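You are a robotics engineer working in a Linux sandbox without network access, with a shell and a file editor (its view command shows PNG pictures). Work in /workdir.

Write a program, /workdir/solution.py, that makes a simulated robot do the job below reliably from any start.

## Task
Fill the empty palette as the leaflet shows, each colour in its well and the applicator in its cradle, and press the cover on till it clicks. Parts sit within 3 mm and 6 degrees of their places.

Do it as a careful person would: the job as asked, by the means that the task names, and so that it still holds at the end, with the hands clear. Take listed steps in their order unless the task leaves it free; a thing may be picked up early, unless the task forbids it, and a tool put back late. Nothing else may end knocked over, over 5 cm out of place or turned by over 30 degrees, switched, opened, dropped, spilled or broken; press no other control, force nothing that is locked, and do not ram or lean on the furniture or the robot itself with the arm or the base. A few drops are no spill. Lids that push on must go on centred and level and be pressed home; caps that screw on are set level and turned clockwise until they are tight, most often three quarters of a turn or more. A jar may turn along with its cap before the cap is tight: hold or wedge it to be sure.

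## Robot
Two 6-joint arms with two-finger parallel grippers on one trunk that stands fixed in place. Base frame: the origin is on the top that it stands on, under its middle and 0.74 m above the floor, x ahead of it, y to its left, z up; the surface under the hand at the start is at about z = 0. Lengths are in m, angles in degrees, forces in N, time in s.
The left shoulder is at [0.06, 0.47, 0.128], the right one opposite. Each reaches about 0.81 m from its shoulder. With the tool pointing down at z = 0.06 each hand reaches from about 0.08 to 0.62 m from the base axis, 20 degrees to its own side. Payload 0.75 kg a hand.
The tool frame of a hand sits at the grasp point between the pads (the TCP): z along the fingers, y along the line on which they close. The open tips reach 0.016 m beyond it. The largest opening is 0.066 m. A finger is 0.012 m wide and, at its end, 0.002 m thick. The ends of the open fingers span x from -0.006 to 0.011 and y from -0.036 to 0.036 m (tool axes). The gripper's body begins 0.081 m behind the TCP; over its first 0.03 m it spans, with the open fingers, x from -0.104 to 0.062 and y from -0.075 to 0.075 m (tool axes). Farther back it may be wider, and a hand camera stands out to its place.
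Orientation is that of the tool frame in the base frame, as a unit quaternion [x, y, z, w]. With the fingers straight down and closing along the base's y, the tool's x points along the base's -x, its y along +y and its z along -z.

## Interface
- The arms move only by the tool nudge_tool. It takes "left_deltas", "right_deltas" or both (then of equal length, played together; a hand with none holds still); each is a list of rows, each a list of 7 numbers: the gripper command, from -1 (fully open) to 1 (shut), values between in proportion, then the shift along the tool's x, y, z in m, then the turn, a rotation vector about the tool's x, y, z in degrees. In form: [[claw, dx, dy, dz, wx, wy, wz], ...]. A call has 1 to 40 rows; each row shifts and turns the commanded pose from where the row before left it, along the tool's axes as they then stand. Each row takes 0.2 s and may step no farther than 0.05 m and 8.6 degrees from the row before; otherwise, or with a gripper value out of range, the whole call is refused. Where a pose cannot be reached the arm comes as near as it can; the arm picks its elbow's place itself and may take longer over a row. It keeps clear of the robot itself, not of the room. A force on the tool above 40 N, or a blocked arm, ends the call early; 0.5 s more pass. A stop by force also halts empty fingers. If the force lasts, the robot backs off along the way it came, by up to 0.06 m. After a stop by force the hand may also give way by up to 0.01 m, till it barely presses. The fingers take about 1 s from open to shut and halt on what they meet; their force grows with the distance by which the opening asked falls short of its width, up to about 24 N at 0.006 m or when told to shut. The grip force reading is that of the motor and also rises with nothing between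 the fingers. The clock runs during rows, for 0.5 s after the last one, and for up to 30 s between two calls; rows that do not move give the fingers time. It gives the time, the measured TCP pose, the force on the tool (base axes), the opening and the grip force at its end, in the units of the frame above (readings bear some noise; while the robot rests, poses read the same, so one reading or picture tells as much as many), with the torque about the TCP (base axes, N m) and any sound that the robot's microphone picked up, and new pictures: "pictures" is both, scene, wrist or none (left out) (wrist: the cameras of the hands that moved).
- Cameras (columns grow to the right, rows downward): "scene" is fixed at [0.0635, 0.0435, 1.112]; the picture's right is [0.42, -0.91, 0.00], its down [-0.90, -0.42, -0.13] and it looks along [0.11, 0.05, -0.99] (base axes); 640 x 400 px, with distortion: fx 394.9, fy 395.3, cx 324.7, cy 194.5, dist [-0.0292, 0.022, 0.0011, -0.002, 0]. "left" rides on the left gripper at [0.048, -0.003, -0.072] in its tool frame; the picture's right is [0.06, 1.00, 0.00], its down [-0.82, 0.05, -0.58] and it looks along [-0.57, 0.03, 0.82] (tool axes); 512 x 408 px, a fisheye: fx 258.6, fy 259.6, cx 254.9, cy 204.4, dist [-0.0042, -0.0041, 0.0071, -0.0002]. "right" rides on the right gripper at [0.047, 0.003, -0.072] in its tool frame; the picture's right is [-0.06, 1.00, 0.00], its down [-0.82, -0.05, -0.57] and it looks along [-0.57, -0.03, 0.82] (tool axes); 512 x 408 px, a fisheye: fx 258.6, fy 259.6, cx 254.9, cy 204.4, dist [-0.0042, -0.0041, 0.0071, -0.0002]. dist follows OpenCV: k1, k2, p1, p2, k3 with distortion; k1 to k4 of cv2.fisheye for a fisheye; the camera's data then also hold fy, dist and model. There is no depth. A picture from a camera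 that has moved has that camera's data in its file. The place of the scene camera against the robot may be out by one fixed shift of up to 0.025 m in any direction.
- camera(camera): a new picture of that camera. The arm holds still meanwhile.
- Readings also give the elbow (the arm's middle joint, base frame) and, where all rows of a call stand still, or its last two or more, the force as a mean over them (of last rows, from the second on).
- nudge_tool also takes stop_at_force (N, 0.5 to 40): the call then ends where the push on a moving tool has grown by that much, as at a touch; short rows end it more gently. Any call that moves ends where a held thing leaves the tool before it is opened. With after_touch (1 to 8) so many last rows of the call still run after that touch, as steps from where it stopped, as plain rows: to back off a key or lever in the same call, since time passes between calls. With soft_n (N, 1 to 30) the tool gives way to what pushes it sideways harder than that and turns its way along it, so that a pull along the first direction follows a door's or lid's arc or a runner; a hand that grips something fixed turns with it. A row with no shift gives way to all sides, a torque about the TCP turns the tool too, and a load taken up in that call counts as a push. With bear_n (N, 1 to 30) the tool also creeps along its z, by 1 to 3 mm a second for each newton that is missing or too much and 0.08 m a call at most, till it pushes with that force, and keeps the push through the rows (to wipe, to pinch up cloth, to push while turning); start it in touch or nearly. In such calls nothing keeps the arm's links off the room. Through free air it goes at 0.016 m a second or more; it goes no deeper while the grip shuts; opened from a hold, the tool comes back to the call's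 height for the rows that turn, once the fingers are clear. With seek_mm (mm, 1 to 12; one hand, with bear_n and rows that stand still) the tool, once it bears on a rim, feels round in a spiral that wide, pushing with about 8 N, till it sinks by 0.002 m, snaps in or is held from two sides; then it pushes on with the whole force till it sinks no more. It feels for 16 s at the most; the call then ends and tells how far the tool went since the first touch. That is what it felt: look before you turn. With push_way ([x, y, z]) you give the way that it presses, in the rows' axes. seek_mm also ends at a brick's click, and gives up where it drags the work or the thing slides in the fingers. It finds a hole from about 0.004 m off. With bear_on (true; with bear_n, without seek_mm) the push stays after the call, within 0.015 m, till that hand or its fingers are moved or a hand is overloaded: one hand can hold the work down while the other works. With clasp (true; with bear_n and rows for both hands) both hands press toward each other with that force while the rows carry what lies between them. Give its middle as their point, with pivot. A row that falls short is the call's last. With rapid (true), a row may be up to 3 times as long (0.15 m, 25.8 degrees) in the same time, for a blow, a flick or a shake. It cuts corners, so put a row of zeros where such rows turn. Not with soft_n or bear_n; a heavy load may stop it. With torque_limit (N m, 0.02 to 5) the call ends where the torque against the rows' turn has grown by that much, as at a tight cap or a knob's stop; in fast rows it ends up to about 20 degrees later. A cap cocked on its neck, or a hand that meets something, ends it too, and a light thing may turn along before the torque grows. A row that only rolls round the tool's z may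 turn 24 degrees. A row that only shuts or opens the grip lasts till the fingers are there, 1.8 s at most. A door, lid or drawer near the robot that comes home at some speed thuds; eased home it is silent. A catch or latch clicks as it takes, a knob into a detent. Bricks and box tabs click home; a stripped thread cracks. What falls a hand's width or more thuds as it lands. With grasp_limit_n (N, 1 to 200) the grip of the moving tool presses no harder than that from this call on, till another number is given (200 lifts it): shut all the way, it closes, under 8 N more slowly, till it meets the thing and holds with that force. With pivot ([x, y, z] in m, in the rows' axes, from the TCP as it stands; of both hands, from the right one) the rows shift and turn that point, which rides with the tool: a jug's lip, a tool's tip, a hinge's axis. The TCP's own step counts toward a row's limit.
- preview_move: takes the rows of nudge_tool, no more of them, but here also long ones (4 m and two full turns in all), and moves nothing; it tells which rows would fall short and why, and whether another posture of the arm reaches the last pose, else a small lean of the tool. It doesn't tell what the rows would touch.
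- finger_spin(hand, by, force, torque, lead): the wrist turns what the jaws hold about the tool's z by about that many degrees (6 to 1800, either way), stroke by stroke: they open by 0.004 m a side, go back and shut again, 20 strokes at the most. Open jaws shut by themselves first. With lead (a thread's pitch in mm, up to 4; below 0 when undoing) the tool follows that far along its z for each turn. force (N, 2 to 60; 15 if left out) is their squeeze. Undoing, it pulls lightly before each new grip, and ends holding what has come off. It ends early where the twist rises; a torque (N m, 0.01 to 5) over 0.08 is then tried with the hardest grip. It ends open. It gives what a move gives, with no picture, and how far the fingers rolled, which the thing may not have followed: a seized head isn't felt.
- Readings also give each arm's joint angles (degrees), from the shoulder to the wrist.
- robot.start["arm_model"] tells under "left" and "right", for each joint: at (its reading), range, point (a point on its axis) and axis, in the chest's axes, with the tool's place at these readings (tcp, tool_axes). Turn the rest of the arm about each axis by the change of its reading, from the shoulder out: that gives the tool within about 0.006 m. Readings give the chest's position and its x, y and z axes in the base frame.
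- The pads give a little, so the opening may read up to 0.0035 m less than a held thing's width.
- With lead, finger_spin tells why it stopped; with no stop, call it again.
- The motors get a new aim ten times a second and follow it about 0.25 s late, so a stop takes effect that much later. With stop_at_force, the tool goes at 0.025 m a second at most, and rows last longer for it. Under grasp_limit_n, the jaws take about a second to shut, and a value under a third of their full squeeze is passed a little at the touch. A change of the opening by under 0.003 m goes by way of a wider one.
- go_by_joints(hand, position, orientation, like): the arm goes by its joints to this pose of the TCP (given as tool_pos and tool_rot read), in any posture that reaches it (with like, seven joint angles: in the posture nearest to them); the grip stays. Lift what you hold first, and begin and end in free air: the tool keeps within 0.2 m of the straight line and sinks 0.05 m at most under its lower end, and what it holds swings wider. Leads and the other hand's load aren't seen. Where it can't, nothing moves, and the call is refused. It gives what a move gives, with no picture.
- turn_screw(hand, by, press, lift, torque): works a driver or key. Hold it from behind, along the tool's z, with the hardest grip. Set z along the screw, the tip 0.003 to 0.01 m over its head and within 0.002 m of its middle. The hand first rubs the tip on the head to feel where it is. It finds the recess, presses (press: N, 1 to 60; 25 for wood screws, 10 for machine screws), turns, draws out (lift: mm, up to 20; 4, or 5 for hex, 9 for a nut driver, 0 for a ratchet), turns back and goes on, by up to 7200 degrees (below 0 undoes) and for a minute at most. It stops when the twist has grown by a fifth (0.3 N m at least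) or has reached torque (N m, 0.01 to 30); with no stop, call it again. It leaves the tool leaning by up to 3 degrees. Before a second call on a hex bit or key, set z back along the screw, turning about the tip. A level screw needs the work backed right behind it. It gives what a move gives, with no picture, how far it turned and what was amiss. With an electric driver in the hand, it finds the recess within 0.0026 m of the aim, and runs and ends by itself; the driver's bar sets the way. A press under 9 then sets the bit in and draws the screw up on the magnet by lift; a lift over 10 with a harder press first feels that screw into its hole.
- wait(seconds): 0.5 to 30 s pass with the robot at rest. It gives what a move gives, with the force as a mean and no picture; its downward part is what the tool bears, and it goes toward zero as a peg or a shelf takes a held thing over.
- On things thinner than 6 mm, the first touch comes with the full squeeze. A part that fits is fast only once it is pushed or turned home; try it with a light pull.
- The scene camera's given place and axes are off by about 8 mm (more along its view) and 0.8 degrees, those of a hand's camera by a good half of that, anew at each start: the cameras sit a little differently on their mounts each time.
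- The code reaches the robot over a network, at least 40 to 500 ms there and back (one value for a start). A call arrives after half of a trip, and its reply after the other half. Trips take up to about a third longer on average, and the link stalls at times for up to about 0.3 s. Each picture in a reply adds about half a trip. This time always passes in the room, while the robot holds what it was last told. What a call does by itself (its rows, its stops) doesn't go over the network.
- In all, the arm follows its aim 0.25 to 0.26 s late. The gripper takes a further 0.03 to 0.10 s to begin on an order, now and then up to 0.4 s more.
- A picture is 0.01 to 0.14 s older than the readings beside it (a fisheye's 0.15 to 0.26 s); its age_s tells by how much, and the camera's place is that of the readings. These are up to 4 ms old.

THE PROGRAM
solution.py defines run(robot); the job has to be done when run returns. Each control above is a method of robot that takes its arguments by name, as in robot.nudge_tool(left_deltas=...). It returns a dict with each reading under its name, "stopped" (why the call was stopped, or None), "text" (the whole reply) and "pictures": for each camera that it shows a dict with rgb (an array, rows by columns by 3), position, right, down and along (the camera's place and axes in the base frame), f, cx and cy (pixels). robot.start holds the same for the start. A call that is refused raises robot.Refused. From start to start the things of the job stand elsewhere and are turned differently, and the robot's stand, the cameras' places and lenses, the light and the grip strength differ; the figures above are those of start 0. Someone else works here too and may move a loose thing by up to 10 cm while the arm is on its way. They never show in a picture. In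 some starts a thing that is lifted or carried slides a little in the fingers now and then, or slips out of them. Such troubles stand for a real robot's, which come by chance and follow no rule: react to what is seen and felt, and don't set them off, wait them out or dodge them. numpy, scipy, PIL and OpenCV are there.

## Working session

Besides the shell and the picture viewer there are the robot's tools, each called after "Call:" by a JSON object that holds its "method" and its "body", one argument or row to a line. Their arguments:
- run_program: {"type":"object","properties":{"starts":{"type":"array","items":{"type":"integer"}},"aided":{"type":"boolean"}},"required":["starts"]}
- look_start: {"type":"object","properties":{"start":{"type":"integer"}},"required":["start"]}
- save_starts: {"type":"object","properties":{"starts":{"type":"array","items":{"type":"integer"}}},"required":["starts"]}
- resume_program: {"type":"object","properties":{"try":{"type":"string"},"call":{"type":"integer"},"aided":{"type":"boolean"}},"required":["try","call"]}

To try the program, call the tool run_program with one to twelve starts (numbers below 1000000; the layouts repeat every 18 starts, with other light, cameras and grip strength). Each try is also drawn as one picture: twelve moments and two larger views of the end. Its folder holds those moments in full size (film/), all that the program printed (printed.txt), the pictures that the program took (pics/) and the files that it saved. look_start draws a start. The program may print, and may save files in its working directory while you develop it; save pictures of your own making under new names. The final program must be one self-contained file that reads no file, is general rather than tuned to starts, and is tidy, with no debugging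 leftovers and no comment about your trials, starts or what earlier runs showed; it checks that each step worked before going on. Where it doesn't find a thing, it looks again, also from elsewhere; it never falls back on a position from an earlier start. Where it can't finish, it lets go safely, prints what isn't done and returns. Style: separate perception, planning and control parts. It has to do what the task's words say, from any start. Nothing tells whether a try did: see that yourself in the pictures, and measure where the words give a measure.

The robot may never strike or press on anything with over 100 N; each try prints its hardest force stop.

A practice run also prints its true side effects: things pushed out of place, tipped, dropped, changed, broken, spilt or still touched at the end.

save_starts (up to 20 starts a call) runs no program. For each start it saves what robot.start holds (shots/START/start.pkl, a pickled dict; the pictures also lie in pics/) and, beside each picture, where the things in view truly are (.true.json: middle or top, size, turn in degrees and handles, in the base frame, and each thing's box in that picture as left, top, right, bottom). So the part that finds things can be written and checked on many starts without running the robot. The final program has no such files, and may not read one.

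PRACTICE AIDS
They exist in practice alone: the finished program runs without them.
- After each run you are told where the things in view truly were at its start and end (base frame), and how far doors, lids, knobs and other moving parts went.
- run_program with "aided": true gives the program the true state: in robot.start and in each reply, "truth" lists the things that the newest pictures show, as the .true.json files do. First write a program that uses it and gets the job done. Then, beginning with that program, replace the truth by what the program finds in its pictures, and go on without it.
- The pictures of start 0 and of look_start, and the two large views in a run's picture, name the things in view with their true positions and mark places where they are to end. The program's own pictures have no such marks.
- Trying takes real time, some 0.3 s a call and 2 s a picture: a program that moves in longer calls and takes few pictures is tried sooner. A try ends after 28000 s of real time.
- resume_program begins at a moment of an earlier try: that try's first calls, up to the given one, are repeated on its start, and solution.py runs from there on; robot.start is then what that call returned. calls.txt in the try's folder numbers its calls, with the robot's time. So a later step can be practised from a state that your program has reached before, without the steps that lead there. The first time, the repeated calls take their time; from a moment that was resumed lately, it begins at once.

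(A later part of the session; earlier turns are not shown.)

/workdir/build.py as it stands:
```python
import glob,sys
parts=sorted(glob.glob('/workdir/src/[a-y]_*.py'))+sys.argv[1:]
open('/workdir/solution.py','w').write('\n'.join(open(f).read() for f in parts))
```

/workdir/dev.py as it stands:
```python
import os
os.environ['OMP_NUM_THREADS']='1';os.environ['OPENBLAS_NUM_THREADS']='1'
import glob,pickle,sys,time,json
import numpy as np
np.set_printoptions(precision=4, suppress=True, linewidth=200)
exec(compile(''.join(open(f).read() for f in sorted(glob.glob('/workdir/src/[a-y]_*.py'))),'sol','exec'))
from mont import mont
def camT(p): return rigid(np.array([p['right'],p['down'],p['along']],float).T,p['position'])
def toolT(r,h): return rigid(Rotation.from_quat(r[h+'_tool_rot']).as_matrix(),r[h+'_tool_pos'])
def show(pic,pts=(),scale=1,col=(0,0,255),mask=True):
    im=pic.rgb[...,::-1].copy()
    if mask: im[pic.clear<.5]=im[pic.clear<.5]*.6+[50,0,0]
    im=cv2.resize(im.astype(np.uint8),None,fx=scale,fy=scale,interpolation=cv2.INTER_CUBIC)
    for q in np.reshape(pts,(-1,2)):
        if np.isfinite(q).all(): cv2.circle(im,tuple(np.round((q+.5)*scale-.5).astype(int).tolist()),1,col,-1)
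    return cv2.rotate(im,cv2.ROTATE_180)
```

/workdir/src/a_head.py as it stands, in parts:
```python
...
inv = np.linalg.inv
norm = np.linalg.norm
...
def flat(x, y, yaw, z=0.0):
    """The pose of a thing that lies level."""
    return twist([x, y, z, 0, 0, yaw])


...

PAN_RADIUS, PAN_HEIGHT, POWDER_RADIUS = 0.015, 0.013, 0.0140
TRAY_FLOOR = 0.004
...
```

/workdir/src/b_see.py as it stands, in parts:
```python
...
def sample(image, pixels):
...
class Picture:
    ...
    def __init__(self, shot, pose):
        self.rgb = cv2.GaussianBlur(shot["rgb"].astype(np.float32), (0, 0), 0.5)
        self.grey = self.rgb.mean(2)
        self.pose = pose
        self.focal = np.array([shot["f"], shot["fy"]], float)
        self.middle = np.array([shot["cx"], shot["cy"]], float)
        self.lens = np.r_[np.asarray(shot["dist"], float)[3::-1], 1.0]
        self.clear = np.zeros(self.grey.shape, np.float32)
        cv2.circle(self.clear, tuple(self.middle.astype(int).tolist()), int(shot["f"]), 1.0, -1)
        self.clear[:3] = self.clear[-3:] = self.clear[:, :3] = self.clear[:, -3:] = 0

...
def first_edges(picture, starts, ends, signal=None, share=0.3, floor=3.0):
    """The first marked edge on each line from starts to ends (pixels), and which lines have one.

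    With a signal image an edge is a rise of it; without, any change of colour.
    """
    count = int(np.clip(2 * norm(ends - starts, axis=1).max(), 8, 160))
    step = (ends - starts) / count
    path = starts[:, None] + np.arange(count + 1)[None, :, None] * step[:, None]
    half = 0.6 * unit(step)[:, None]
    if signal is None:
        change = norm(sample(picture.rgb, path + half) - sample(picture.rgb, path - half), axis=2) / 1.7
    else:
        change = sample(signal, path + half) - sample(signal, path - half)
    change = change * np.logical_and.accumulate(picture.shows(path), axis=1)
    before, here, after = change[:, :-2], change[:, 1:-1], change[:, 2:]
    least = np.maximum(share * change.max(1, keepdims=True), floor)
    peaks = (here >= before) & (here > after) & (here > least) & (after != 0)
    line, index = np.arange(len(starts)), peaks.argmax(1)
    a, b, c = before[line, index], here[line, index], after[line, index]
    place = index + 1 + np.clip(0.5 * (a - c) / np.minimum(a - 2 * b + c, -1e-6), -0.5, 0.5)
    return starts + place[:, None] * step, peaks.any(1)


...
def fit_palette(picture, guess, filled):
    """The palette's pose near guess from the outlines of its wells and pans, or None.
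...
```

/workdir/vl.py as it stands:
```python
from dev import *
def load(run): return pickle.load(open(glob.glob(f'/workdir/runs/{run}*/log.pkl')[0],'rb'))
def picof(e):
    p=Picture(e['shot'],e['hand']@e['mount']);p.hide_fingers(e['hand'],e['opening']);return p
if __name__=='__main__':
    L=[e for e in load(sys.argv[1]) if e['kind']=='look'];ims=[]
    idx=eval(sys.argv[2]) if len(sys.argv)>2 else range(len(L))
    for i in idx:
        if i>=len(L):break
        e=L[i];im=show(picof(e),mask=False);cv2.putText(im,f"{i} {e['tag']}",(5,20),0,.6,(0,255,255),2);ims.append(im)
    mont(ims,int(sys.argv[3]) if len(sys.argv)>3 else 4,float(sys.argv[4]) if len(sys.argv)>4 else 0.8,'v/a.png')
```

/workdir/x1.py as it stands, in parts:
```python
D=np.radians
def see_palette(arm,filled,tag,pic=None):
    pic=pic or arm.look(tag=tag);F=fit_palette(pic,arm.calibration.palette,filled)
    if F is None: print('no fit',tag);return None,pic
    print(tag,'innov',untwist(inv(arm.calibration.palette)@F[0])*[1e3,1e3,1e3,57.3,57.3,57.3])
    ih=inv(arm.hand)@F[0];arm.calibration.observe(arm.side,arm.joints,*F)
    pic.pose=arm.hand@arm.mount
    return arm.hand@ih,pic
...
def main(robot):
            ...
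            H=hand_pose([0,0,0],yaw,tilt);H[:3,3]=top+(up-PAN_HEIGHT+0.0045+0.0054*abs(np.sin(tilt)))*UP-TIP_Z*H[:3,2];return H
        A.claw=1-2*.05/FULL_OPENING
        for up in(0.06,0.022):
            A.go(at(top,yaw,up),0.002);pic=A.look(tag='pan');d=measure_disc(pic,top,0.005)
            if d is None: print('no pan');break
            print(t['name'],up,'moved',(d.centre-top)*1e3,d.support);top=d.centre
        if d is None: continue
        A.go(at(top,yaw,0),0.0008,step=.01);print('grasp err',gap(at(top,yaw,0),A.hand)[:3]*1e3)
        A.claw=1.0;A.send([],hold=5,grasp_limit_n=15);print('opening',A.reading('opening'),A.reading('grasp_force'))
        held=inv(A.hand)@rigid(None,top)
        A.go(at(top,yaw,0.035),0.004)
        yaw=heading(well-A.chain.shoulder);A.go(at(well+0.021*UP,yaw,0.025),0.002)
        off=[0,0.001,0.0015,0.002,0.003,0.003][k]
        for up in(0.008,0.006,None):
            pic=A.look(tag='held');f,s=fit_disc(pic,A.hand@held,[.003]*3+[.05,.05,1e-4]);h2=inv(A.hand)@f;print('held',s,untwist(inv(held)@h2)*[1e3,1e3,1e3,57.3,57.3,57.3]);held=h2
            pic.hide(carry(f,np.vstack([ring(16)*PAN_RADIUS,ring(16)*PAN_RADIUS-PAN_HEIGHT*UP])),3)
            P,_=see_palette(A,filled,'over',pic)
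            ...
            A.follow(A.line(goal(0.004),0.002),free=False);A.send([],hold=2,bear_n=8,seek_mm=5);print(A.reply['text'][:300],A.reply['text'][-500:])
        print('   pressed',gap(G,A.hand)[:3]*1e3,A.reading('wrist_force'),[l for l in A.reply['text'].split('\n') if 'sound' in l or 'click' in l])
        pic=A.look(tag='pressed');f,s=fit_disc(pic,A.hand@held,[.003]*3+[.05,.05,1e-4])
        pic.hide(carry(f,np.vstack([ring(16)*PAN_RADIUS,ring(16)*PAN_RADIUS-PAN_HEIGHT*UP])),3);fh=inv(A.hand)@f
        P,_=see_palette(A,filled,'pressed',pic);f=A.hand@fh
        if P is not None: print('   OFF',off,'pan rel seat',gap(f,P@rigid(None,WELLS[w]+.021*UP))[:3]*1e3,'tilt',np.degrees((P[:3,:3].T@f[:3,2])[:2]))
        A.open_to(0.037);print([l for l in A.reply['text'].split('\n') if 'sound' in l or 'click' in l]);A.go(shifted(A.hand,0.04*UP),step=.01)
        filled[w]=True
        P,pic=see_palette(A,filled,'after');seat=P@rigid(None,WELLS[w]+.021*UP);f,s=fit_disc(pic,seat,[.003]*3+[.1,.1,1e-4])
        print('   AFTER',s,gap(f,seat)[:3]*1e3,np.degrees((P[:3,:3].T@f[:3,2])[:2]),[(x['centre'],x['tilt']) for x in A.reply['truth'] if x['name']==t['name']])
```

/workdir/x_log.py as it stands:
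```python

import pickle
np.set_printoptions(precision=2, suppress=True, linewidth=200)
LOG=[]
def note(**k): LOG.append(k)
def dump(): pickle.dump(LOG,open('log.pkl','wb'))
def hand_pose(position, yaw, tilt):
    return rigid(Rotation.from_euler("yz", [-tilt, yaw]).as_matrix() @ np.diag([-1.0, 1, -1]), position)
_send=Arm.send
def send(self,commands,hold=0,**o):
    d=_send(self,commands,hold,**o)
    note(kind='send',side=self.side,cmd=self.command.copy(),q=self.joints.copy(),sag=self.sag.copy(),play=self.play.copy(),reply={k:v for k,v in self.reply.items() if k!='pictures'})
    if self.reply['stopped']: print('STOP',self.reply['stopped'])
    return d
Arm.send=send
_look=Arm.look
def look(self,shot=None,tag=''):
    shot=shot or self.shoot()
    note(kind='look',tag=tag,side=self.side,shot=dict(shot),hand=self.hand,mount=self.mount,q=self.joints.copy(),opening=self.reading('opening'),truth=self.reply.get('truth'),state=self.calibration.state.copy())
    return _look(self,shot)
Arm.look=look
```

View /workdir/v/a.png

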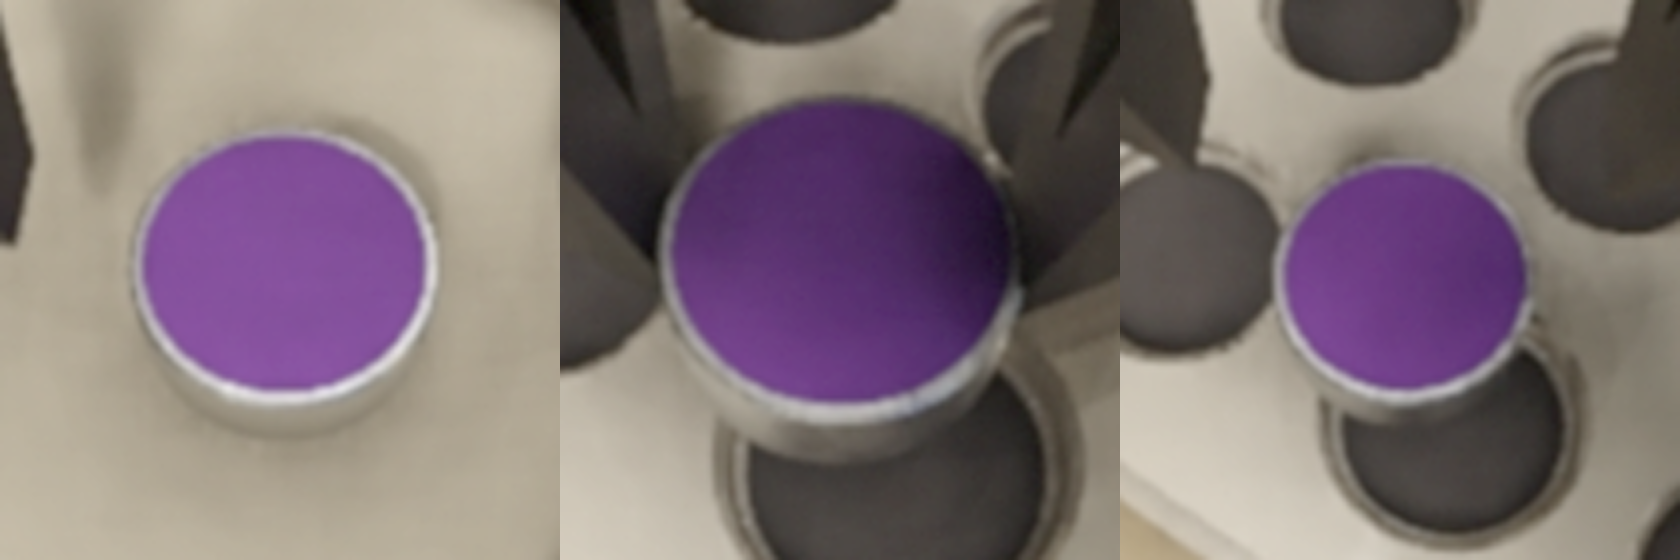

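```bash
cd /workdir; python - <<'E'
s=open('src/b_see.py').read()
s=s.replace("        self.grey = self.rgb.mean(2)\n","        self.tones = 100 * np.log(self.rgb + 20)\n        self.grey = self.rgb.mean(2)\n")
s=s.replace("norm(sample(picture.rgb, path + half) - sample(picture.rgb, path - half), axis=2) / 1.7","norm(sample(picture.tones, path + half) - sample(picture.tones, path - half), axis=2) / 1.7")
s=s.replace("POWDER_RADIUS = 0.015, 0.013, 0.0140","POWDER_RADIUS = 0.015, 0.013, 0.0137")
open('src/b_see.py','w').write(s)
s=open('x1.py').read()
s=s.replace("""pic=pic or arm.look(tag=tag);F=fit_palette(pic,arm.calibration.palette,filled)
""","""pic=pic or arm.look(tag=tag);g=arm.calibration.palette
    for t in arm.reply['truth']:
        if t['name']=='empty palette':
            tp=flat(*t['centre'][:2],D(t['yaw']))
            if G0 and norm((tp-G0[-1])[:3,3])>0.01: print('PALETTE MOVED');g=g@inv(G0[-1])@tp
            G0.append(tp)
    F=fit_palette(pic,g,filled)
""").replace("D=np.radians\n","D=np.radians;G0=[]\n")
s=s.replace("P,pic=see_palette(A,filled,'after');","P,pic=see_palette(A,filled,'after');P=cal.palette if P is None else P;")
s=s.replace("A.claw=1.0;A.send","A.look(tag='open '+t['name']);A.claw=1.0;A.send")
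open('x1.py','w').write(s)
E
python build.py x_log.py x1.py
```

```text
(no output)
```

Call:
{"method": "run_program", "body": {
  "starts": [15],
  "aided": true
}}

```text
start 15: the program ran to its end; ended at 346 s after 225 calls; force stops 1, the hardest at 42 N; side effects: none; picture: runs/007_start15/film.png
truly, at the start (base frame, m): empty palette middle [0.345, -0.018, 0.009], turned -90.0 degrees; cream eyeshadow pan middle [0.145, 0.327, 0.007], turned 179.0 degrees; yellow eyeshadow pan middle [0.588, 0.291, 0.007], turned 170.0 degrees; orange eyeshadow pan middle [0.15, 0.094, 0.007], turned 64.0 degrees; red eyeshadow pan middle [0.463, 0.071, 0.007], turned 155.0 degrees; pink eyeshadow pan middle [0.569, 0.233, 0.007], turned 108.0 degrees; purple eyeshadow pan middle [0.101, 0.207, 0.007], turned -175.0 degrees; blue eyeshadow pan middle [0.524, 0.351, 0.007], turned 110.0 degrees; teal eyeshadow pan middle [0.245, 0.22, 0.011], turned 124.0 degrees; green eyeshadow pan middle [0.437, 0.444, 0.007], turned -37.0 degrees; brown eyeshadow pan middle [0.091, 0.337, 0.007], turned 121.0 degrees; grey eyeshadow pan middle [0.424, 0.167, 0.011], turned -116.0 degrees; black eyeshadow pan middle [0.162, 0.154, 0.007], turned 61.0 degrees; double-ended applicator middle [0.219, -0.005, 0.005], turned 104.0 degrees; clear palette cover middle [0.336, -0.295, 0.024], turned -95.0 degrees; palette cover tray middle [0.309, -0.293, 0.005], turned -95.0 degrees
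truly, at the end (base frame, m): empty palette middle [0.352, -0.024, 0.009], turned -91.0 degrees; cream eyeshadow pan middle [0.407, 0.043, 0.014], turned -171.0 degrees; yellow eyeshadow pan middle [0.588, 0.291, 0.007], turned 170.0 degrees; orange eyeshadow pan middle [0.321, -0.046, 0.014], turned 71.0 degrees; red eyeshadow pan middle [0.463, 0.071, 0.007], turned 155.0 degrees; pink eyeshadow pan middle [0.569, 0.233, 0.007], turned 108.0 degrees; purple eyeshadow pan middle [0.364, -0.002, 0.014], turned -151.0 degrees; blue eyeshadow pan middle [0.524, 0.351, 0.007], turned 110.0 degrees; teal eyeshadow pan middle [0.323, 0.046, 0.014], turned 118.0 degrees; green eyeshadow pan middle [0.437, 0.444, 0.007], turned -37.0 degrees; brown eyeshadow pan middle [0.091, 0.337, 0.007], turned 121.0 degrees; grey eyeshadow pan middle [0.365, 0.044, 0.014], turned -151.0 degrees; black eyeshadow pan middle [0.322, -0.001, 0.014], turned 72.0 degrees; double-ended applicator middle [0.219, -0.005, 0.005], turned 104.0 degrees; clear palette cover middle [0.336, -0.295, 0.024], turned -95.0 degrees; palette cover tray middle [0.309, -0.293, 0.005], turned -95.0 degrees
[ 1.   -3.86 28.53] tilt [-2.56 -1.7 ]
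   reached False [-1.48  1.01 -3.27]
held 0.6 [-0.16  0.74  1.63  1.77  0.12  0.  ]
over innov [-0.06  0.31 -0.21 -0.09 -0.16 -0.09]
   pan rel seat [ 3.78 -0.39 13.03] tilt [-1.19 -1.  ]
   reached False [ 1.22 -1.09  2.12]
held 0.6 [-0.21  0.06  0.5   1.87  0.07 -0.  ]
over innov [-0.03 -0.03 -0.15  0.03 -0.12 -0.09]
   pan rel seat [1.71 1.13 4.32] tilt [0.75 0.06]
   pressed [ 0.98  0.95 -5.53] [-7.3, 10.0, 6.7] []
pressed innov [-0.07  0.1  -0.26 -0.05 -0.14  0.06]
   OFF 0.003 pan rel seat [ 1.91 -1.19  3.33] tilt [-0.76  0.12]
[]
after innov [ 0.45  0.58 -0.15 -0.03 -0.19 -0.09]
   AFTER 1.0 [ 0.62 -1.21 -3.61] [ 0.18 -0.34] [([0.36, -0.004, 0.014], 0)]
orange eyeshadow pan 0.06 moved [-4.19 -0.8  -4.91] 1.0
orange eyeshadow pan 0.022 moved [-0.25  0.39  3.7 ] 1.0
grasp err [-0.56  1.07 -0.85]
opening 0.0282 13.4
held 0.525 [-0.01  0.32  0.76 -2.16 -1.86 -0.01]
over innov [-0.07  0.52  0.1   0.13 -0.2  -0.13]
   pan rel seat [-0.22  0.66 26.32] tilt [-1.05 -1.98]
   reached False [-0.09 -0.26 -0.69]
held 0.55 [-0.59  1.29  2.5   2.67  1.5   0.01]
over innov [-0.2   0.29  0.04  0.22 -0.24 -0.03]
   pan rel seat [ 2.21  1.24 11.61] tilt [1.25 0.19]
   reached False [-0.16 -1.14  0.77]
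held 0.575 [ 0.11 -0.7  -1.09 -2.2  -0.11 -0.01]
over innov [ 0.18 -0.04  0.05  0.05 -0.03 -0.06]
   pan rel seat [3.62 0.77 4.09] tilt [-0.92 -0.53]
t: 337.2
left_tool_pos: [0.3209, -0.0571, 0.0321]
left_tool_rot: [0.499, 0.863, -0.053, 0.053]
left_wrist_force: [-1.3, -3.1, 10.5]
left_mean force: [-1.32, -0.87, 9.31]
left_ft_torque: [0.23, -0.05, -0.06]
left_opening: 0.0287
left_grasp_force: 13.5
left_joint angles: [63.0, 48.3, 0.0, 52.0, 2.0, 7 t_mean force: [-0.02, -0.03, -0.01]
right_ft_torque: [-0.01, 0.01, 0.0]
right_opening: 0.0662
right_grasp_force: 0.0
right_joint angles: [4.5, -22.8, 0.0, 108.4, -0.2, 94.0, 0.4]
right_elbow: [-0.0018, -0.4751, 0.4271]
left joints allow a turn about the tool's z of: [170.0, -170.0]
the left tool went since the first touch: [0.0016, 0.001, -0.0022]
chest position: [-0.0001, -0.0001, 0.1281]
chest axes: [[1.0, 0.0, 0.0001], [0.0, 1.0, 0.0], [-0.0001, 0.0, 1.0]]
stops so far: 1, the hardest at 42 N
   pressed [-2.45 -1.1  -3.76] [-1.3, -3.1, 10.5] []
pressed innov [-2.27  3.98 -0.2   0.38  0.12  0.36]
   OFF 0.003 pan rel seat [ 1.46 -1.38  2.24] tilt [-6.53 -4.4 ]
[]
after innov [-0.36  0.44 -0.34  0.29 -0.08 -0.04]
   AFTER 1.0 [ 1.33 -0.79 -3.42] [ 1.18 -0.66] [([0.321, -0.046, 0.014], 0)]
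```

```bash
cd /workdir; cat $(ls -d runs/* | tail -1)/printed.txt | cut -c1-200 | head -75
```

```text
cal innov [ 3.12 -5.89  0.97 -0.53 -0.24  0.25]
cal innov [ 1.32 -1.26  0.01 -0.2  -0.3  -0.11]
cal innov [-0.25  0.22  0.33 -0.07  0.12  0.02]
state [ 0.02  0.17 -0.2  -1.37  2.31 -2.21] [3.9  0.09 0.31] [-0.03  0.13  0.13]
teal eyeshadow pan 0.06 moved [-3.91  1.14 -6.12] 1.0
teal eyeshadow pan 0.022 moved [-0.43  0.59  3.75] 1.0
STOP stopped in row 4 (left hand): the force on the tool passed its limit at 42 N (the readings are from after the stop); the commanded pose is now the measured one
grasp err [-0.98 -0.16 -4.72]
opening 0.0281 13.7
held 0.575 [ 0.09 -0.29  1.99 -0.15 -2.11  0.02]
over innov [-0.15 -0.22  0.43 -0.03 -0.17 -0.08]
   pan rel seat [-1.36  0.7  21.5 ] tilt [ 0.85 -1.4 ]
   reached False [0.64 0.12 2.35]
held 0.65 [-0.21  0.13  0.62 -0.41  1.43 -0.01]
over innov [-0.74 -0.18  0.83 -0.09  0.22 -0.06]
   pan rel seat [-0.88 -0.54  5.23] tilt [0.2  0.03]
   reached False [-0.32 -0.58 -1.37]
held 0.6 [-0.14  0.27  0.56  0.71  0.67  0.  ]
over innov [-0.58 -0.04  0.49 -0.05  0.14 -0.03]
   pan rel seat [0.2  0.83 8.32] tilt [1.15 0.87]
   pressed [-0.16  0.4  -1.08] [-0.2, 0.8, 4.9] []
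pressed innov [-0.44 -0.39  0.59 -0.12 -0.09 -0.06]
   OFF 0 pan rel seat [ 0.51 -1.11 -2.34] tilt [-2.    2.06]
[]
after innov [ 0.34  0.15  0.15  0.07 -0.13 -0.01]
   AFTER 1.0 [ 0.92 -0.86 -4.64] [0.79 0.67] [([0.314, 0.052, 0.014], 0)]
grey eyeshadow pan 0.06 moved [-1.6   1.84 -0.08] 0.85
grey eyeshadow pan 0.022 moved [-0.08 -0.58 -1.02] 0.775
grasp err [-0.53 -0.27  0.44]
opening 0.0287 13.2
held 0.35 [ 0.77  1.57  0.94 -4.63 -1.68 -0.09]
over innov [-0.23 -0.11 -0.47  0.08 -0.01 -0.  ]
   pan rel seat [ 1.43  0.71 27.94] tilt [-4.71 -0.4 ]
   reached False [-2.7   1.33 -0.64]
held 0.35 [-2.36  1.71  3.54 -3.81 -0.54 -0.08]
over innov [ 0.02  0.01 -0.26  0.2  -0.   -0.01]
   pan rel seat [ 1.77  1.39 11.89] tilt [-9.08 -0.15]
   reached False [ 0.25 -0.17  0.76]
held 0.65 [ 1.59 -1.56 -4.12 -0.47 -4.1  -0.01]
over innov [ 0.62  0.56 -0.25  0.24  0.01 -0.13]
   pan rel seat [ 1.3  -1.86  1.5 ] tilt [-10.72  -4.02]
   pressed [-1.17  1.78 -3.92] [1.0, -3.1, 2.0] []
pressed innov [ 0.5   0.45 -0.24  0.21 -0.03 -0.  ]
   OFF 0.001 pan rel seat [ 2.28 -2.07  1.45] tilt [-12.47  -4.15]
[]
after innov [ 0.22  0.41 -0.13  0.01 -0.09 -0.01]
   AFTER 0.875 [ 0.37 -0.44 -3.27] [0.98 0.56] [([0.357, 0.051, 0.014], 0)]
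black eyeshadow pan 0.06 moved [-3.39 -2.26 -4.57] 1.0
black eyeshadow pan 0.022 moved [-0.24  0.42  3.04] 1.0
grasp err [ 0.1  -0.78  0.05]
opening 0.0288 13.2
held 0.6 [ 1.06  1.28  0.8  -2.02 -1.97 -0.01]
over innov [ 0.3  -0.17  0.11  0.11 -0.06  0.04]
   pan rel seat [ 1.18 -0.57 26.92] tilt [-2.11 -2.25]
   reached False [-1.28 -1.41 -0.89]
held 0.6 [-0.28  0.32  0.95  0.3   2.09 -0.01]
over innov [ 0.19 -0.04 -0.14  0.18 -0.05  0.06]
   pan rel seat [ 2.5   1.65 10.1 ] tilt [-2.22 -0.03]
   reached False [ 0.4   2.64 -0.68]
held 0.625 [ 0.18 -0.47 -1.08 -1.38 -0.53 -0.  ]
over innov [ 0.11  0.04  0.04  0.05 -0.02  0.  ]
   pan rel seat [ 1.28 -3.16  5.28] tilt [-3.91 -0.96]
   pressed [ 1.06  0.8  -3.87] [1.6, -6.4, 2.0] []
pressed innov [-0.11  0.07 -0.03  0.12 -0.02 -0.05]
   OFF 0.0015 pan rel seat [ 0.35 -0.79  2.17] tilt [-3.29 -1.12]
[]
after innov [-0.05  0.14 -0.25  0.11 -0.04 -0.03]
   AFTER 1.0 [ 0.66 -1.21 -4.65] [-0.38 -0.28] [([0.314, 0.005, 0.014], 0)]
cream eyeshadow pan 0.06 moved [-5.58  2.01  8.55] 0.925
cream eyeshadow pan 0.022 moved [-0.2  -0.44 -2.26] 0.925
grasp err [ 0.23 -0.59 -0.81]
opening 0.0281 13.3
held 0.675 [ 0.62 -1.93 -4.52  0.4  -1.77  0.  ]
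over innov [ 8.37  2.73 -0.51  0.5  -0.49 -1.34]
   pan rel seat [-1.49  4.9  21.97] tilt [ 0.1  -1.43]
```

```bash
cd /workdir; cat runs/007*/printed.txt | cut -c1-200 | sed -n 76,100p; python - <<'E'
import sys;sys.path.insert(0,'/workdir')
from vl import *
np.set_printoptions(precision=2,suppress=True,linewidth=220,sign=' ',floatmode='fixed')
S=[e for e in load('007') if e['kind']=='send' and e['side']=='left']
d=np.degrees
for a,b in list(zip(S,S[1:]))[12:75]:
    print(f"{b['reply']['t']:6.1f}",'dc',d(b['cmd']-a['cmd'])[:5],'dq',d(b['q']-a['q'])[:5],'lag',d(b['q']-b['cmd'])[:5],'pl',d(b['play'])[:5])
E
```

```text
   reached False [ 0.57 -1.26  1.87]
held 0.675 [ 0.17  0.02 -0.02 -0.18  1.27 -0.01]
over innov [ 0.53 -0.09 -0.94  0.1  -0.19 -0.04]
   pan rel seat [1.4  1.67 6.47] tilt [-0.04 -0.22]
   reached False [-0.28  0.12  2.43]
held 0.675 [-0.17  0.22  0.49  0.69  0.18  0.02]
over innov [ 0.4  -0.15 -0.76  0.02 -0.16 -0.04]
   pan rel seat [1.89 0.46 3.73] tilt [0.62 0.11]
   pressed [ 1.7  -0.25 -3.63] [0.1, 0.2, 7.5] []
no fit pressed
[]
after innov [-0.07  0.54 -0.07  0.68 -0.54  0.39]
   AFTER 0.95 [-1.12  1.04  3.55] [ 3.52 -0.01] [([0.403, 0.041, 0.014], 0)]
purple eyeshadow pan 0.06 moved [-4.65 -0.6  -3.88] 1.0
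purple eyeshadow pan 0.022 moved [0.19 0.05 2.65] 1.0
grasp err [-0.18 -0.35 -0.08]
opening 0.0287 14.5
held 0.575 [ 0.38 -0.22  0.7  -2.54 -0.15  0.01]
over innov [-0.15  0.03 -0.28 -0.07 -0.14  0.06]
   pan rel seat [ 1.   -3.86 28.53] tilt [-2.56 -1.7 ]
   reached False [-1.48  1.01 -3.27]
held 0.6 [-0.16  0.74  1.63  1.77  0.12  0.  ]
over innov [-0.06  0.31 -0.21 -0.09 -0.16 -0.09]
   pan rel seat [ 3.78 -0.39 13.03] tilt [-1.19 -1.  ]
   reached False [ 1.22 -1.09  2.12]
  33.3 dc [ 0.62  2.74 -2.04 -0.39  0.38] dq [ 0.25  1.78 -1.24 -0.46  0.95] lag [-0.40 -0.13  0.61 -0.42  0.17] pl [ 0.28  0.80  0.70  0.20  0.33]
  34.7 dc [-0.54 -1.60  1.40  0.30 -1.23] dq [ 0.01 -0.66  0.23  0.26 -0.86] lag [ 0.15  0.81 -0.57 -0.45  0.54] pl [ 0.18  0.48  0.40  0.06  0.33]
  36.0 dc [-0.22  0.00  0.38  0.00  0.57] dq [-0.03 -0.13  0.35  0.01  0.29] lag [ 0.34  0.69 -0.59 -0.44  0.26] pl [ 0.29  0.47  0.59  0.06  0.19]
  36.8 dc [ 0.00  0.00  0.00  0.00  0.00] dq [-0.05 -0.01  0.01  0.00 -0.00] lag [ 0.29  0.68 -0.58 -0.44  0.26] pl [ 0.29  0.47  0.59  0.06  0.14]
  38.4 dc [ 0.89  5.31  4.68  0.00 -9.29] dq [ 0.10  4.48  4.85 -0.10 -9.49] lag [-0.50 -0.14 -0.41 -0.54  0.06] pl [ 0.29  0.47  0.59  0.06  0.14]
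  39.1 dc [ 0.00  0.00  0.00  0.00  0.00] dq [-0.04  0.08  0.01  0.07  0.01] lag [-0.54 -0.06 -0.40 -0.47  0.07] pl [ 0.29  0.47  0.59  0.06  0.14]
  40.8 dc [ 0.26  2.31  1.27  0.00 -3.25] dq [ 0.15  1.57  0.99 -0.04 -2.41] lag [-0.65 -0.80 -0.68 -0.51  0.91] pl [ 0.29  0.47  0.59  0.06  0.14]
  42.1 dc [ 0.15  0.65  0.27 -0.02 -0.85] dq [-0.00 -0.04  0.09  0.06 -0.20] lag [-0.81 -1.49 -0.86 -0.43  1.56] pl [ 0.29  0.47  0.59  0.06  0.14]
  43.7 dc [-0.31 -0.61 -0.46 -0.06 -0.10] dq [-0.02 -0.14  0.13 -0.00 -0.24] lag [-0.51 -1.02 -0.28 -0.37  1.42] pl [ 0.29  0.47  0.59  0.06  0.14]
  44.4 dc [ 0.00  0.00  0.00  0.00  0.00] dq [-0.02 -0.00 -0.02  0.00  0.02] lag [-0.53 -1.03 -0.29 -0.37  1.44] pl [ 0.29  0.47  0.59  0.06  0.14]
  47.0 dc [ 0.00  0.00  0.00  0.00  0.00] dq [ 0.20  0.09 -0.04  0.06 -0.21] lag [-0.33 -0.94 -0.34 -0.31  1.23] pl [ 0.29  0.47  0.59  0.06  0.14]
  48.6 dc [ 0.00 -4.06 -3.20  0.00  6.83] dq [ 0.03 -3.14 -2.47 -0.23  6.18] lag [-0.30 -0.02  0.39 -0.54  0.59] pl [ 0.29  0.47  0.59  0.06  0.14]
  51.2 dc [  5.49  30.77 -45.39   0.00  15.63] dq [  5.06  30.24 -45.91   0.21  16.41] lag [-0.73 -0.55 -0.13 -0.33  1.37] pl [ 0.29  0.47  0.59  0.06  0.14]
  51.9 dc [ 0.00  0.00  0.00  0.00  0.00] dq [-0.04 -0.00 -0.01  0.11 -0.04] lag [-0.77 -0.55 -0.14 -0.22  1.33] pl [ 0.29  0.47  0.59  0.06  0.14]
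  53.6 dc [-0.72  1.20  1.80  0.00 -2.17] dq [-0.20  1.09  1.08 -0.01 -2.00] lag [-0.24 -0.67 -0.87 -0.24  1.50] pl [ 0.29  0.47  0.59  0.06  0.14]
  54.9 dc [ 0.59  0.12 -1.17  0.00  0.35] dq [ 0.12  0.28 -0.13 -0.22 -0.04] lag [-0.71 -0.51  0.18 -0.45  1.10] pl [ 0.24  0.47  0.37  0.06  0.10]
  56.3 dc [-0.48 -1.10 -0.31  0.11  0.25] dq [ 0.01 -0.10 -0.18  0.04  0.13] lag [-0.23  0.49  0.31 -0.52  0.99] pl [ 0.23  0.47  0.52  0.06  0.22]
  57.7 dc [-0.07 -0.06 -0.13  0.19  0.07] dq [-0.05  0.07 -0.45  0.10  0.32] lag [-0.21  0.62 -0.01 -0.61  1.24] pl [ 0.26  0.50  0.52  0.06  0.22]
  59.0 dc [ 0.55 -0.13  1.37  0.09 -0.70] dq [ 0.09  0.00  0.58  0.11 -0.64] lag [-0.68  0.75 -0.81 -0.59  1.30] pl [ 0.26  0.50  0.52  0.06  0.22]
  59.8 dc [ 0.00  0.00  0.00  0.00  0.00] dq [ 0.01 -0.01  0.02 -0.00 -0.01] lag [-0.67  0.74 -0.80 -0.59  1.30] pl [ 0.23  0.50  0.40  0.06  0.10]
  61.2 dc [-0.58 -0.07 -0.83  0.00  0.30] dq [-0.04 -0.01 -0.07  0.23  0.21] lag [-0.13  0.81 -0.03 -0.35  1.21] pl [ 0.23  0.50  0.40  0.06  0.10]
  62.6 dc [-0.08 -0.05  0.79 -0.12 -0.30] dq [-0.08 -0.00 -0.04  0.06  0.14] lag [-0.14  0.86 -0.86 -0.17  1.64] pl [ 0.27  0.50  0.39  0.06  0.10]
  64.0 dc [ 0.55 -0.05  0.16 -0.33 -0.29] dq [ 0.07 -0.07  0.09 -0.49 -0.55] lag [-0.62  0.83 -0.92 -0.33  1.38] pl [ 0.27  0.50  0.47  0.22  0.24]
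  65.3 dc [-0.54  1.02 -0.97  0.64  0.80] dq [-0.05 -0.05  0.07  0.52  0.10] lag [-0.12 -0.24  0.12 -0.45  0.68] pl [ 0.24  0.50  0.47  0.22  0.24]
  66.7 dc [-0.01  0.19 -0.22 -0.45  0.21] dq [-0.14  0.05 -0.34 -0.19  0.67] lag [-0.24 -0.39 -0.00 -0.19  1.14] pl [ 0.25  0.60  0.58  0.06  0.35]
  67.4 dc [ 0.00  0.00  0.00  0.00  0.00] dq [-0.01  0.03 -0.07 -0.00  0.04] lag [-0.26 -0.36 -0.07 -0.19  1.18] pl [ 0.25  0.60  0.58  0.13  0.35]
  70.1 dc [ 0.55  0.93  1.61  0.00 -2.09] dq [ 0.11  0.49  1.02 -0.08 -2.13] lag [-0.70 -0.80 -0.66 -0.28  1.15] pl [ 0.25  0.60  0.58  0.13  0.35]
  70.8 dc [ 0.00  0.00  0.00  0.00  0.00] dq [-0.00  0.00 -0.00  0.00  0.00] lag [-0.70 -0.80 -0.66 -0.28  1.15] pl [ 0.25  0.60  0.58  0.13  0.35]
  72.3 dc [ 0.00  0.00  0.00  0.00  0.00] dq [ 0.22  0.15 -0.06  0.06  0.01] lag [-0.48 -0.65 -0.72 -0.22  1.15] pl [ 0.25  0.60  0.58  0.13  0.35]
  74.5 dc [ 0.00 -4.23 -3.98  0.00  6.05] dq [ 0.01 -2.72 -2.74 -0.05  5.71] lag [-0.46  0.86  0.53 -0.26  0.82] pl [ 0.25  0.60  0.58  0.13  0.35]
  75.2 dc [ 0.00  0.00  0.00  0.00  0.00] dq [-0.00 -0.12  0.06  0.04 -0.10] lag [-0.47  0.74  0.59 -0.22  0.71] pl [ 0.25  0.60  0.58  0.13  0.35]
  77.7 dc [-19.55  -4.38   4.71  -0.28   0.17] dq [-19.40  -4.03   2.68  -0.08   0.94] lag [-0.32  1.09 -1.44 -0.03  1.48] pl [ 0.25  0.60  0.58  0.13  0.35]
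  79.0 dc [ 0.55 -0.24  0.82 -0.13 -1.29] dq [ 0.05 -0.34  1.08 -0.02 -1.47] lag [-0.82  0.99 -1.18  0.07  1.31] pl [ 0.25  0.60  0.58  0.13  0.35]
  79.8 dc [ 0.00  0.00  0.00  0.00  0.00] dq [-0.00 -0.03  0.04  0.00 -0.02] lag [-0.82  0.96 -1.13  0.07  1.29] pl [ 0.25  0.60  0.58  0.13  0.10]
  81.5 dc [ 0.00  3.39  3.93 -0.13 -5.42] dq [ 0.34  1.67  4.47 -0.43 -5.37] lag [-0.49 -0.75 -0.59 -0.23  1.34] pl [ 0.25  0.60  0.58  0.13  0.10]
  82.9 dc [-0.52  0.55 -1.73  0.45  0.00] dq [-0.24  0.61 -0.79  0.57 -0.39] lag [-0.20 -0.69  0.35 -0.11  0.95] pl [ 0.25  0.60  0.58  0.13  0.10]
  84.2 dc [-0.08 -1.24  1.15 -0.33  0.17] dq [-0.18  0.02  0.05 -0.14  0.23] lag [-0.30  0.57 -0.75  0.08  1.01] pl [ 0.31  0.60  0.47  0.06  0.10]
  85.0 dc [ 0.00  0.00  0.00  0.00  0.00] dq [-0.00 -0.03  0.04  0.00 -0.02] lag [-0.30  0.54 -0.70  0.08  0.99] pl [ 0.31  0.69  0.55  0.09  0.17]
  86.8 dc [ 0.73  3.10  1.64 -0.16 -3.61] dq [ 0.12  2.05  1.35  0.09 -3.29] lag [-0.92 -0.50 -1.00  0.33  1.31] pl [ 0.31  0.69  0.55  0.09  0.17]
  88.2 dc [ 0.00 -1.57  0.26 -0.25  0.00] dq [ 0.11 -0.32  0.68 -0.24 -0.28] lag [-0.80  0.74 -0.58  0.33  1.03] pl [ 0.31  0.69  0.55  0.09  0.17]
  89.5 dc [-0.61  1.38 -1.53  0.00  0.37] dq [-0.07  0.13 -0.84 -0.09  0.50] lag [-0.27 -0.50  0.11  0.24  1.16] pl [ 0.31  0.62  0.55  0.09  0.17]
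  90.9 dc [-0.02  0.00  1.10  0.16 -0.38] dq [-0.08  0.01  0.50  0.05 -0.39] lag [-0.33 -0.50 -0.49  0.14  1.15] pl [ 0.32  0.62  0.34  0.09  0.10]
  91.6 dc [ 0.00  0.00  0.00  0.00  0.00] dq [ 0.02  0.08 -0.13 -0.08  0.19] lag [-0.31 -0.41 -0.63  0.06  1.35] pl [ 0.32  0.62  0.30  0.10  0.10]
  94.0 dc [ 0.00  0.00  0.00  0.00  0.00] dq [-0.08 -0.03  0.08  0.13 -0.09] lag [-0.39 -0.45 -0.54  0.19  1.26] pl [ 0.32  0.62  0.30  0.10  0.10]
  95.6 dc [ 0.68 -3.99 -3.24  0.00  5.71] dq [ 0.40 -2.89 -2.35 -0.06  5.60] lag [-0.68  0.65  0.35  0.13  1.15] pl [ 0.32  0.62  0.30  0.10  0.10]
  97.8 dc [ 14.84   9.32 -13.12   0.00   4.70] dq [ 14.75   8.47 -13.52  -0.13   4.54] lag [-0.76 -0.20 -0.06 -0.00  0.99] pl [ 0.32  0.62  0.30  0.10  0.10]
  99.1 dc [ 0.06 -1.65  1.01 -0.02  0.12] dq [ 0.06 -0.26  0.00  0.01  0.52] lag [-0.77  1.19 -1.06  0.02  1.39] pl [ 0.32  0.62  0.30  0.10  0.10]
  99.9 dc [ 0.00  0.00  0.00  0.00  0.00] dq [ 0.00 -0.04  0.04 -0.00 -0.01] lag [-0.77  1.15 -1.02  0.02  1.38] pl [ 0.32  0.69  0.56  0.10  0.10]
 101.5 dc [ 0.09  2.71  1.70  0.00 -3.11] dq [ 0.05  0.99  1.94 -0.10 -3.13] lag [-0.80 -0.56 -0.78 -0.07  1.36] pl [ 0.32  0.69  0.56  0.10  0.10]
 102.9 dc [ 0.04  0.37 -1.50 -0.00  0.42] dq [ 0.02  0.36 -0.47  0.00  0.11] lag [-0.82 -0.57  0.25 -0.07  1.05] pl [ 0.32  0.69  0.56  0.10  0.10]
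 104.2 dc [ 0.01  0.00  1.11  0.10  0.12] dq [ 0.05  0.27  0.48  0.08 -0.14] lag [-0.78 -0.30 -0.38 -0.09  0.79] pl [ 0.32  0.69  0.52  0.10  0.16]
 105.6 dc [-0.68 -1.38 -1.03  0.02  0.26] dq [ 0.00 -0.09 -0.41 -0.11  0.55] lag [-0.10  1.00  0.24 -0.22  1.08] pl [ 0.32  0.69  0.31  0.10  0.16]
 107.0 dc [-0.08 -0.18  0.63  0.13 -0.61] dq [-0.22 -0.16 -0.16  0.18 -0.81] lag [-0.23  1.02 -0.54 -0.16  0.87] pl [ 0.36  0.78  0.31  0.10  0.16]
 107.8 dc [ 0.00  0.00  0.00  0.00  0.00] dq [-0.01 -0.02  0.02  0.00  0.00] lag [-0.24  0.99 -0.52 -0.16  0.87] pl [ 0.36  0.78  0.44  0.10  0.10]
 109.2 dc [ 0.88  2.10  0.31  0.00 -0.74] dq [ 0.31  0.56  0.08 -0.04 -0.23] lag [-0.81 -0.54 -0.75 -0.21  1.38] pl [ 0.36  0.78  0.44  0.10  0.10]
 110.6 dc [-0.73 -1.57  0.10 -0.01 -0.50] dq [-0.01 -0.17  0.24 -0.12 -0.28] lag [-0.10  0.86 -0.61 -0.31  1.60] pl [ 0.29  0.78  0.44  0.10  0.10]
 111.9 dc [-0.14  1.56 -1.03  0.16 -0.22] dq [-0.14  0.10 -0.18  0.27 -0.18] lag [-0.10 -0.60  0.24 -0.21  1.64] pl [ 0.36  0.70  0.44  0.10  0.10]
 113.8 dc [ 0.72  0.06  0.89 -0.30 -0.03] dq [ 0.02 -0.01  0.32 -0.06 -0.41] lag [-0.80 -0.67 -0.33  0.04  1.25] pl [ 0.36  0.73  0.42  0.10  0.10]
 115.2 dc [-0.71  0.07 -0.85 -0.05  0.57] dq [-0.02 -0.05  0.09  0.00 -0.04] lag [-0.11 -0.79  0.60  0.09  0.65] pl [ 0.35  0.73  0.28  0.12  0.10]
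 115.9 dc [ 0.00  0.00  0.00  0.00  0.00] dq [-0.00  0.03 -0.05 -0.00  0.02] lag [-0.11 -0.76  0.55  0.09  0.67] pl [ 0.35  0.73  0.52  0.12  0.33]
 117.8 dc [-0.09 -1.52  1.76  0.00 -1.37] dq [-0.10 -0.23  0.33  0.04 -0.51] lag [-0.12  0.53 -0.87  0.13  1.52] pl [ 0.35  0.73  0.52  0.12  0.33]
 118.5 dc [ 0.00  0.00  0.00  0.00  0.00] dq [ 0.01  0.02 -0.03 -0.00  0.01] lag [-0.11  0.54 -0.90  0.13  1.54] pl [ 0.35  0.73  0.52  0.12  0.33]
 120.0 dc [ 0.00  0.00  0.00  0.00  0.00] dq [-0.22  0.02  0.02  0.06 -0.20] lag [-0.33  0.57 -0.87  0.20  1.34] pl [ 0.35  0.73  0.52  0.12  0.33]
```

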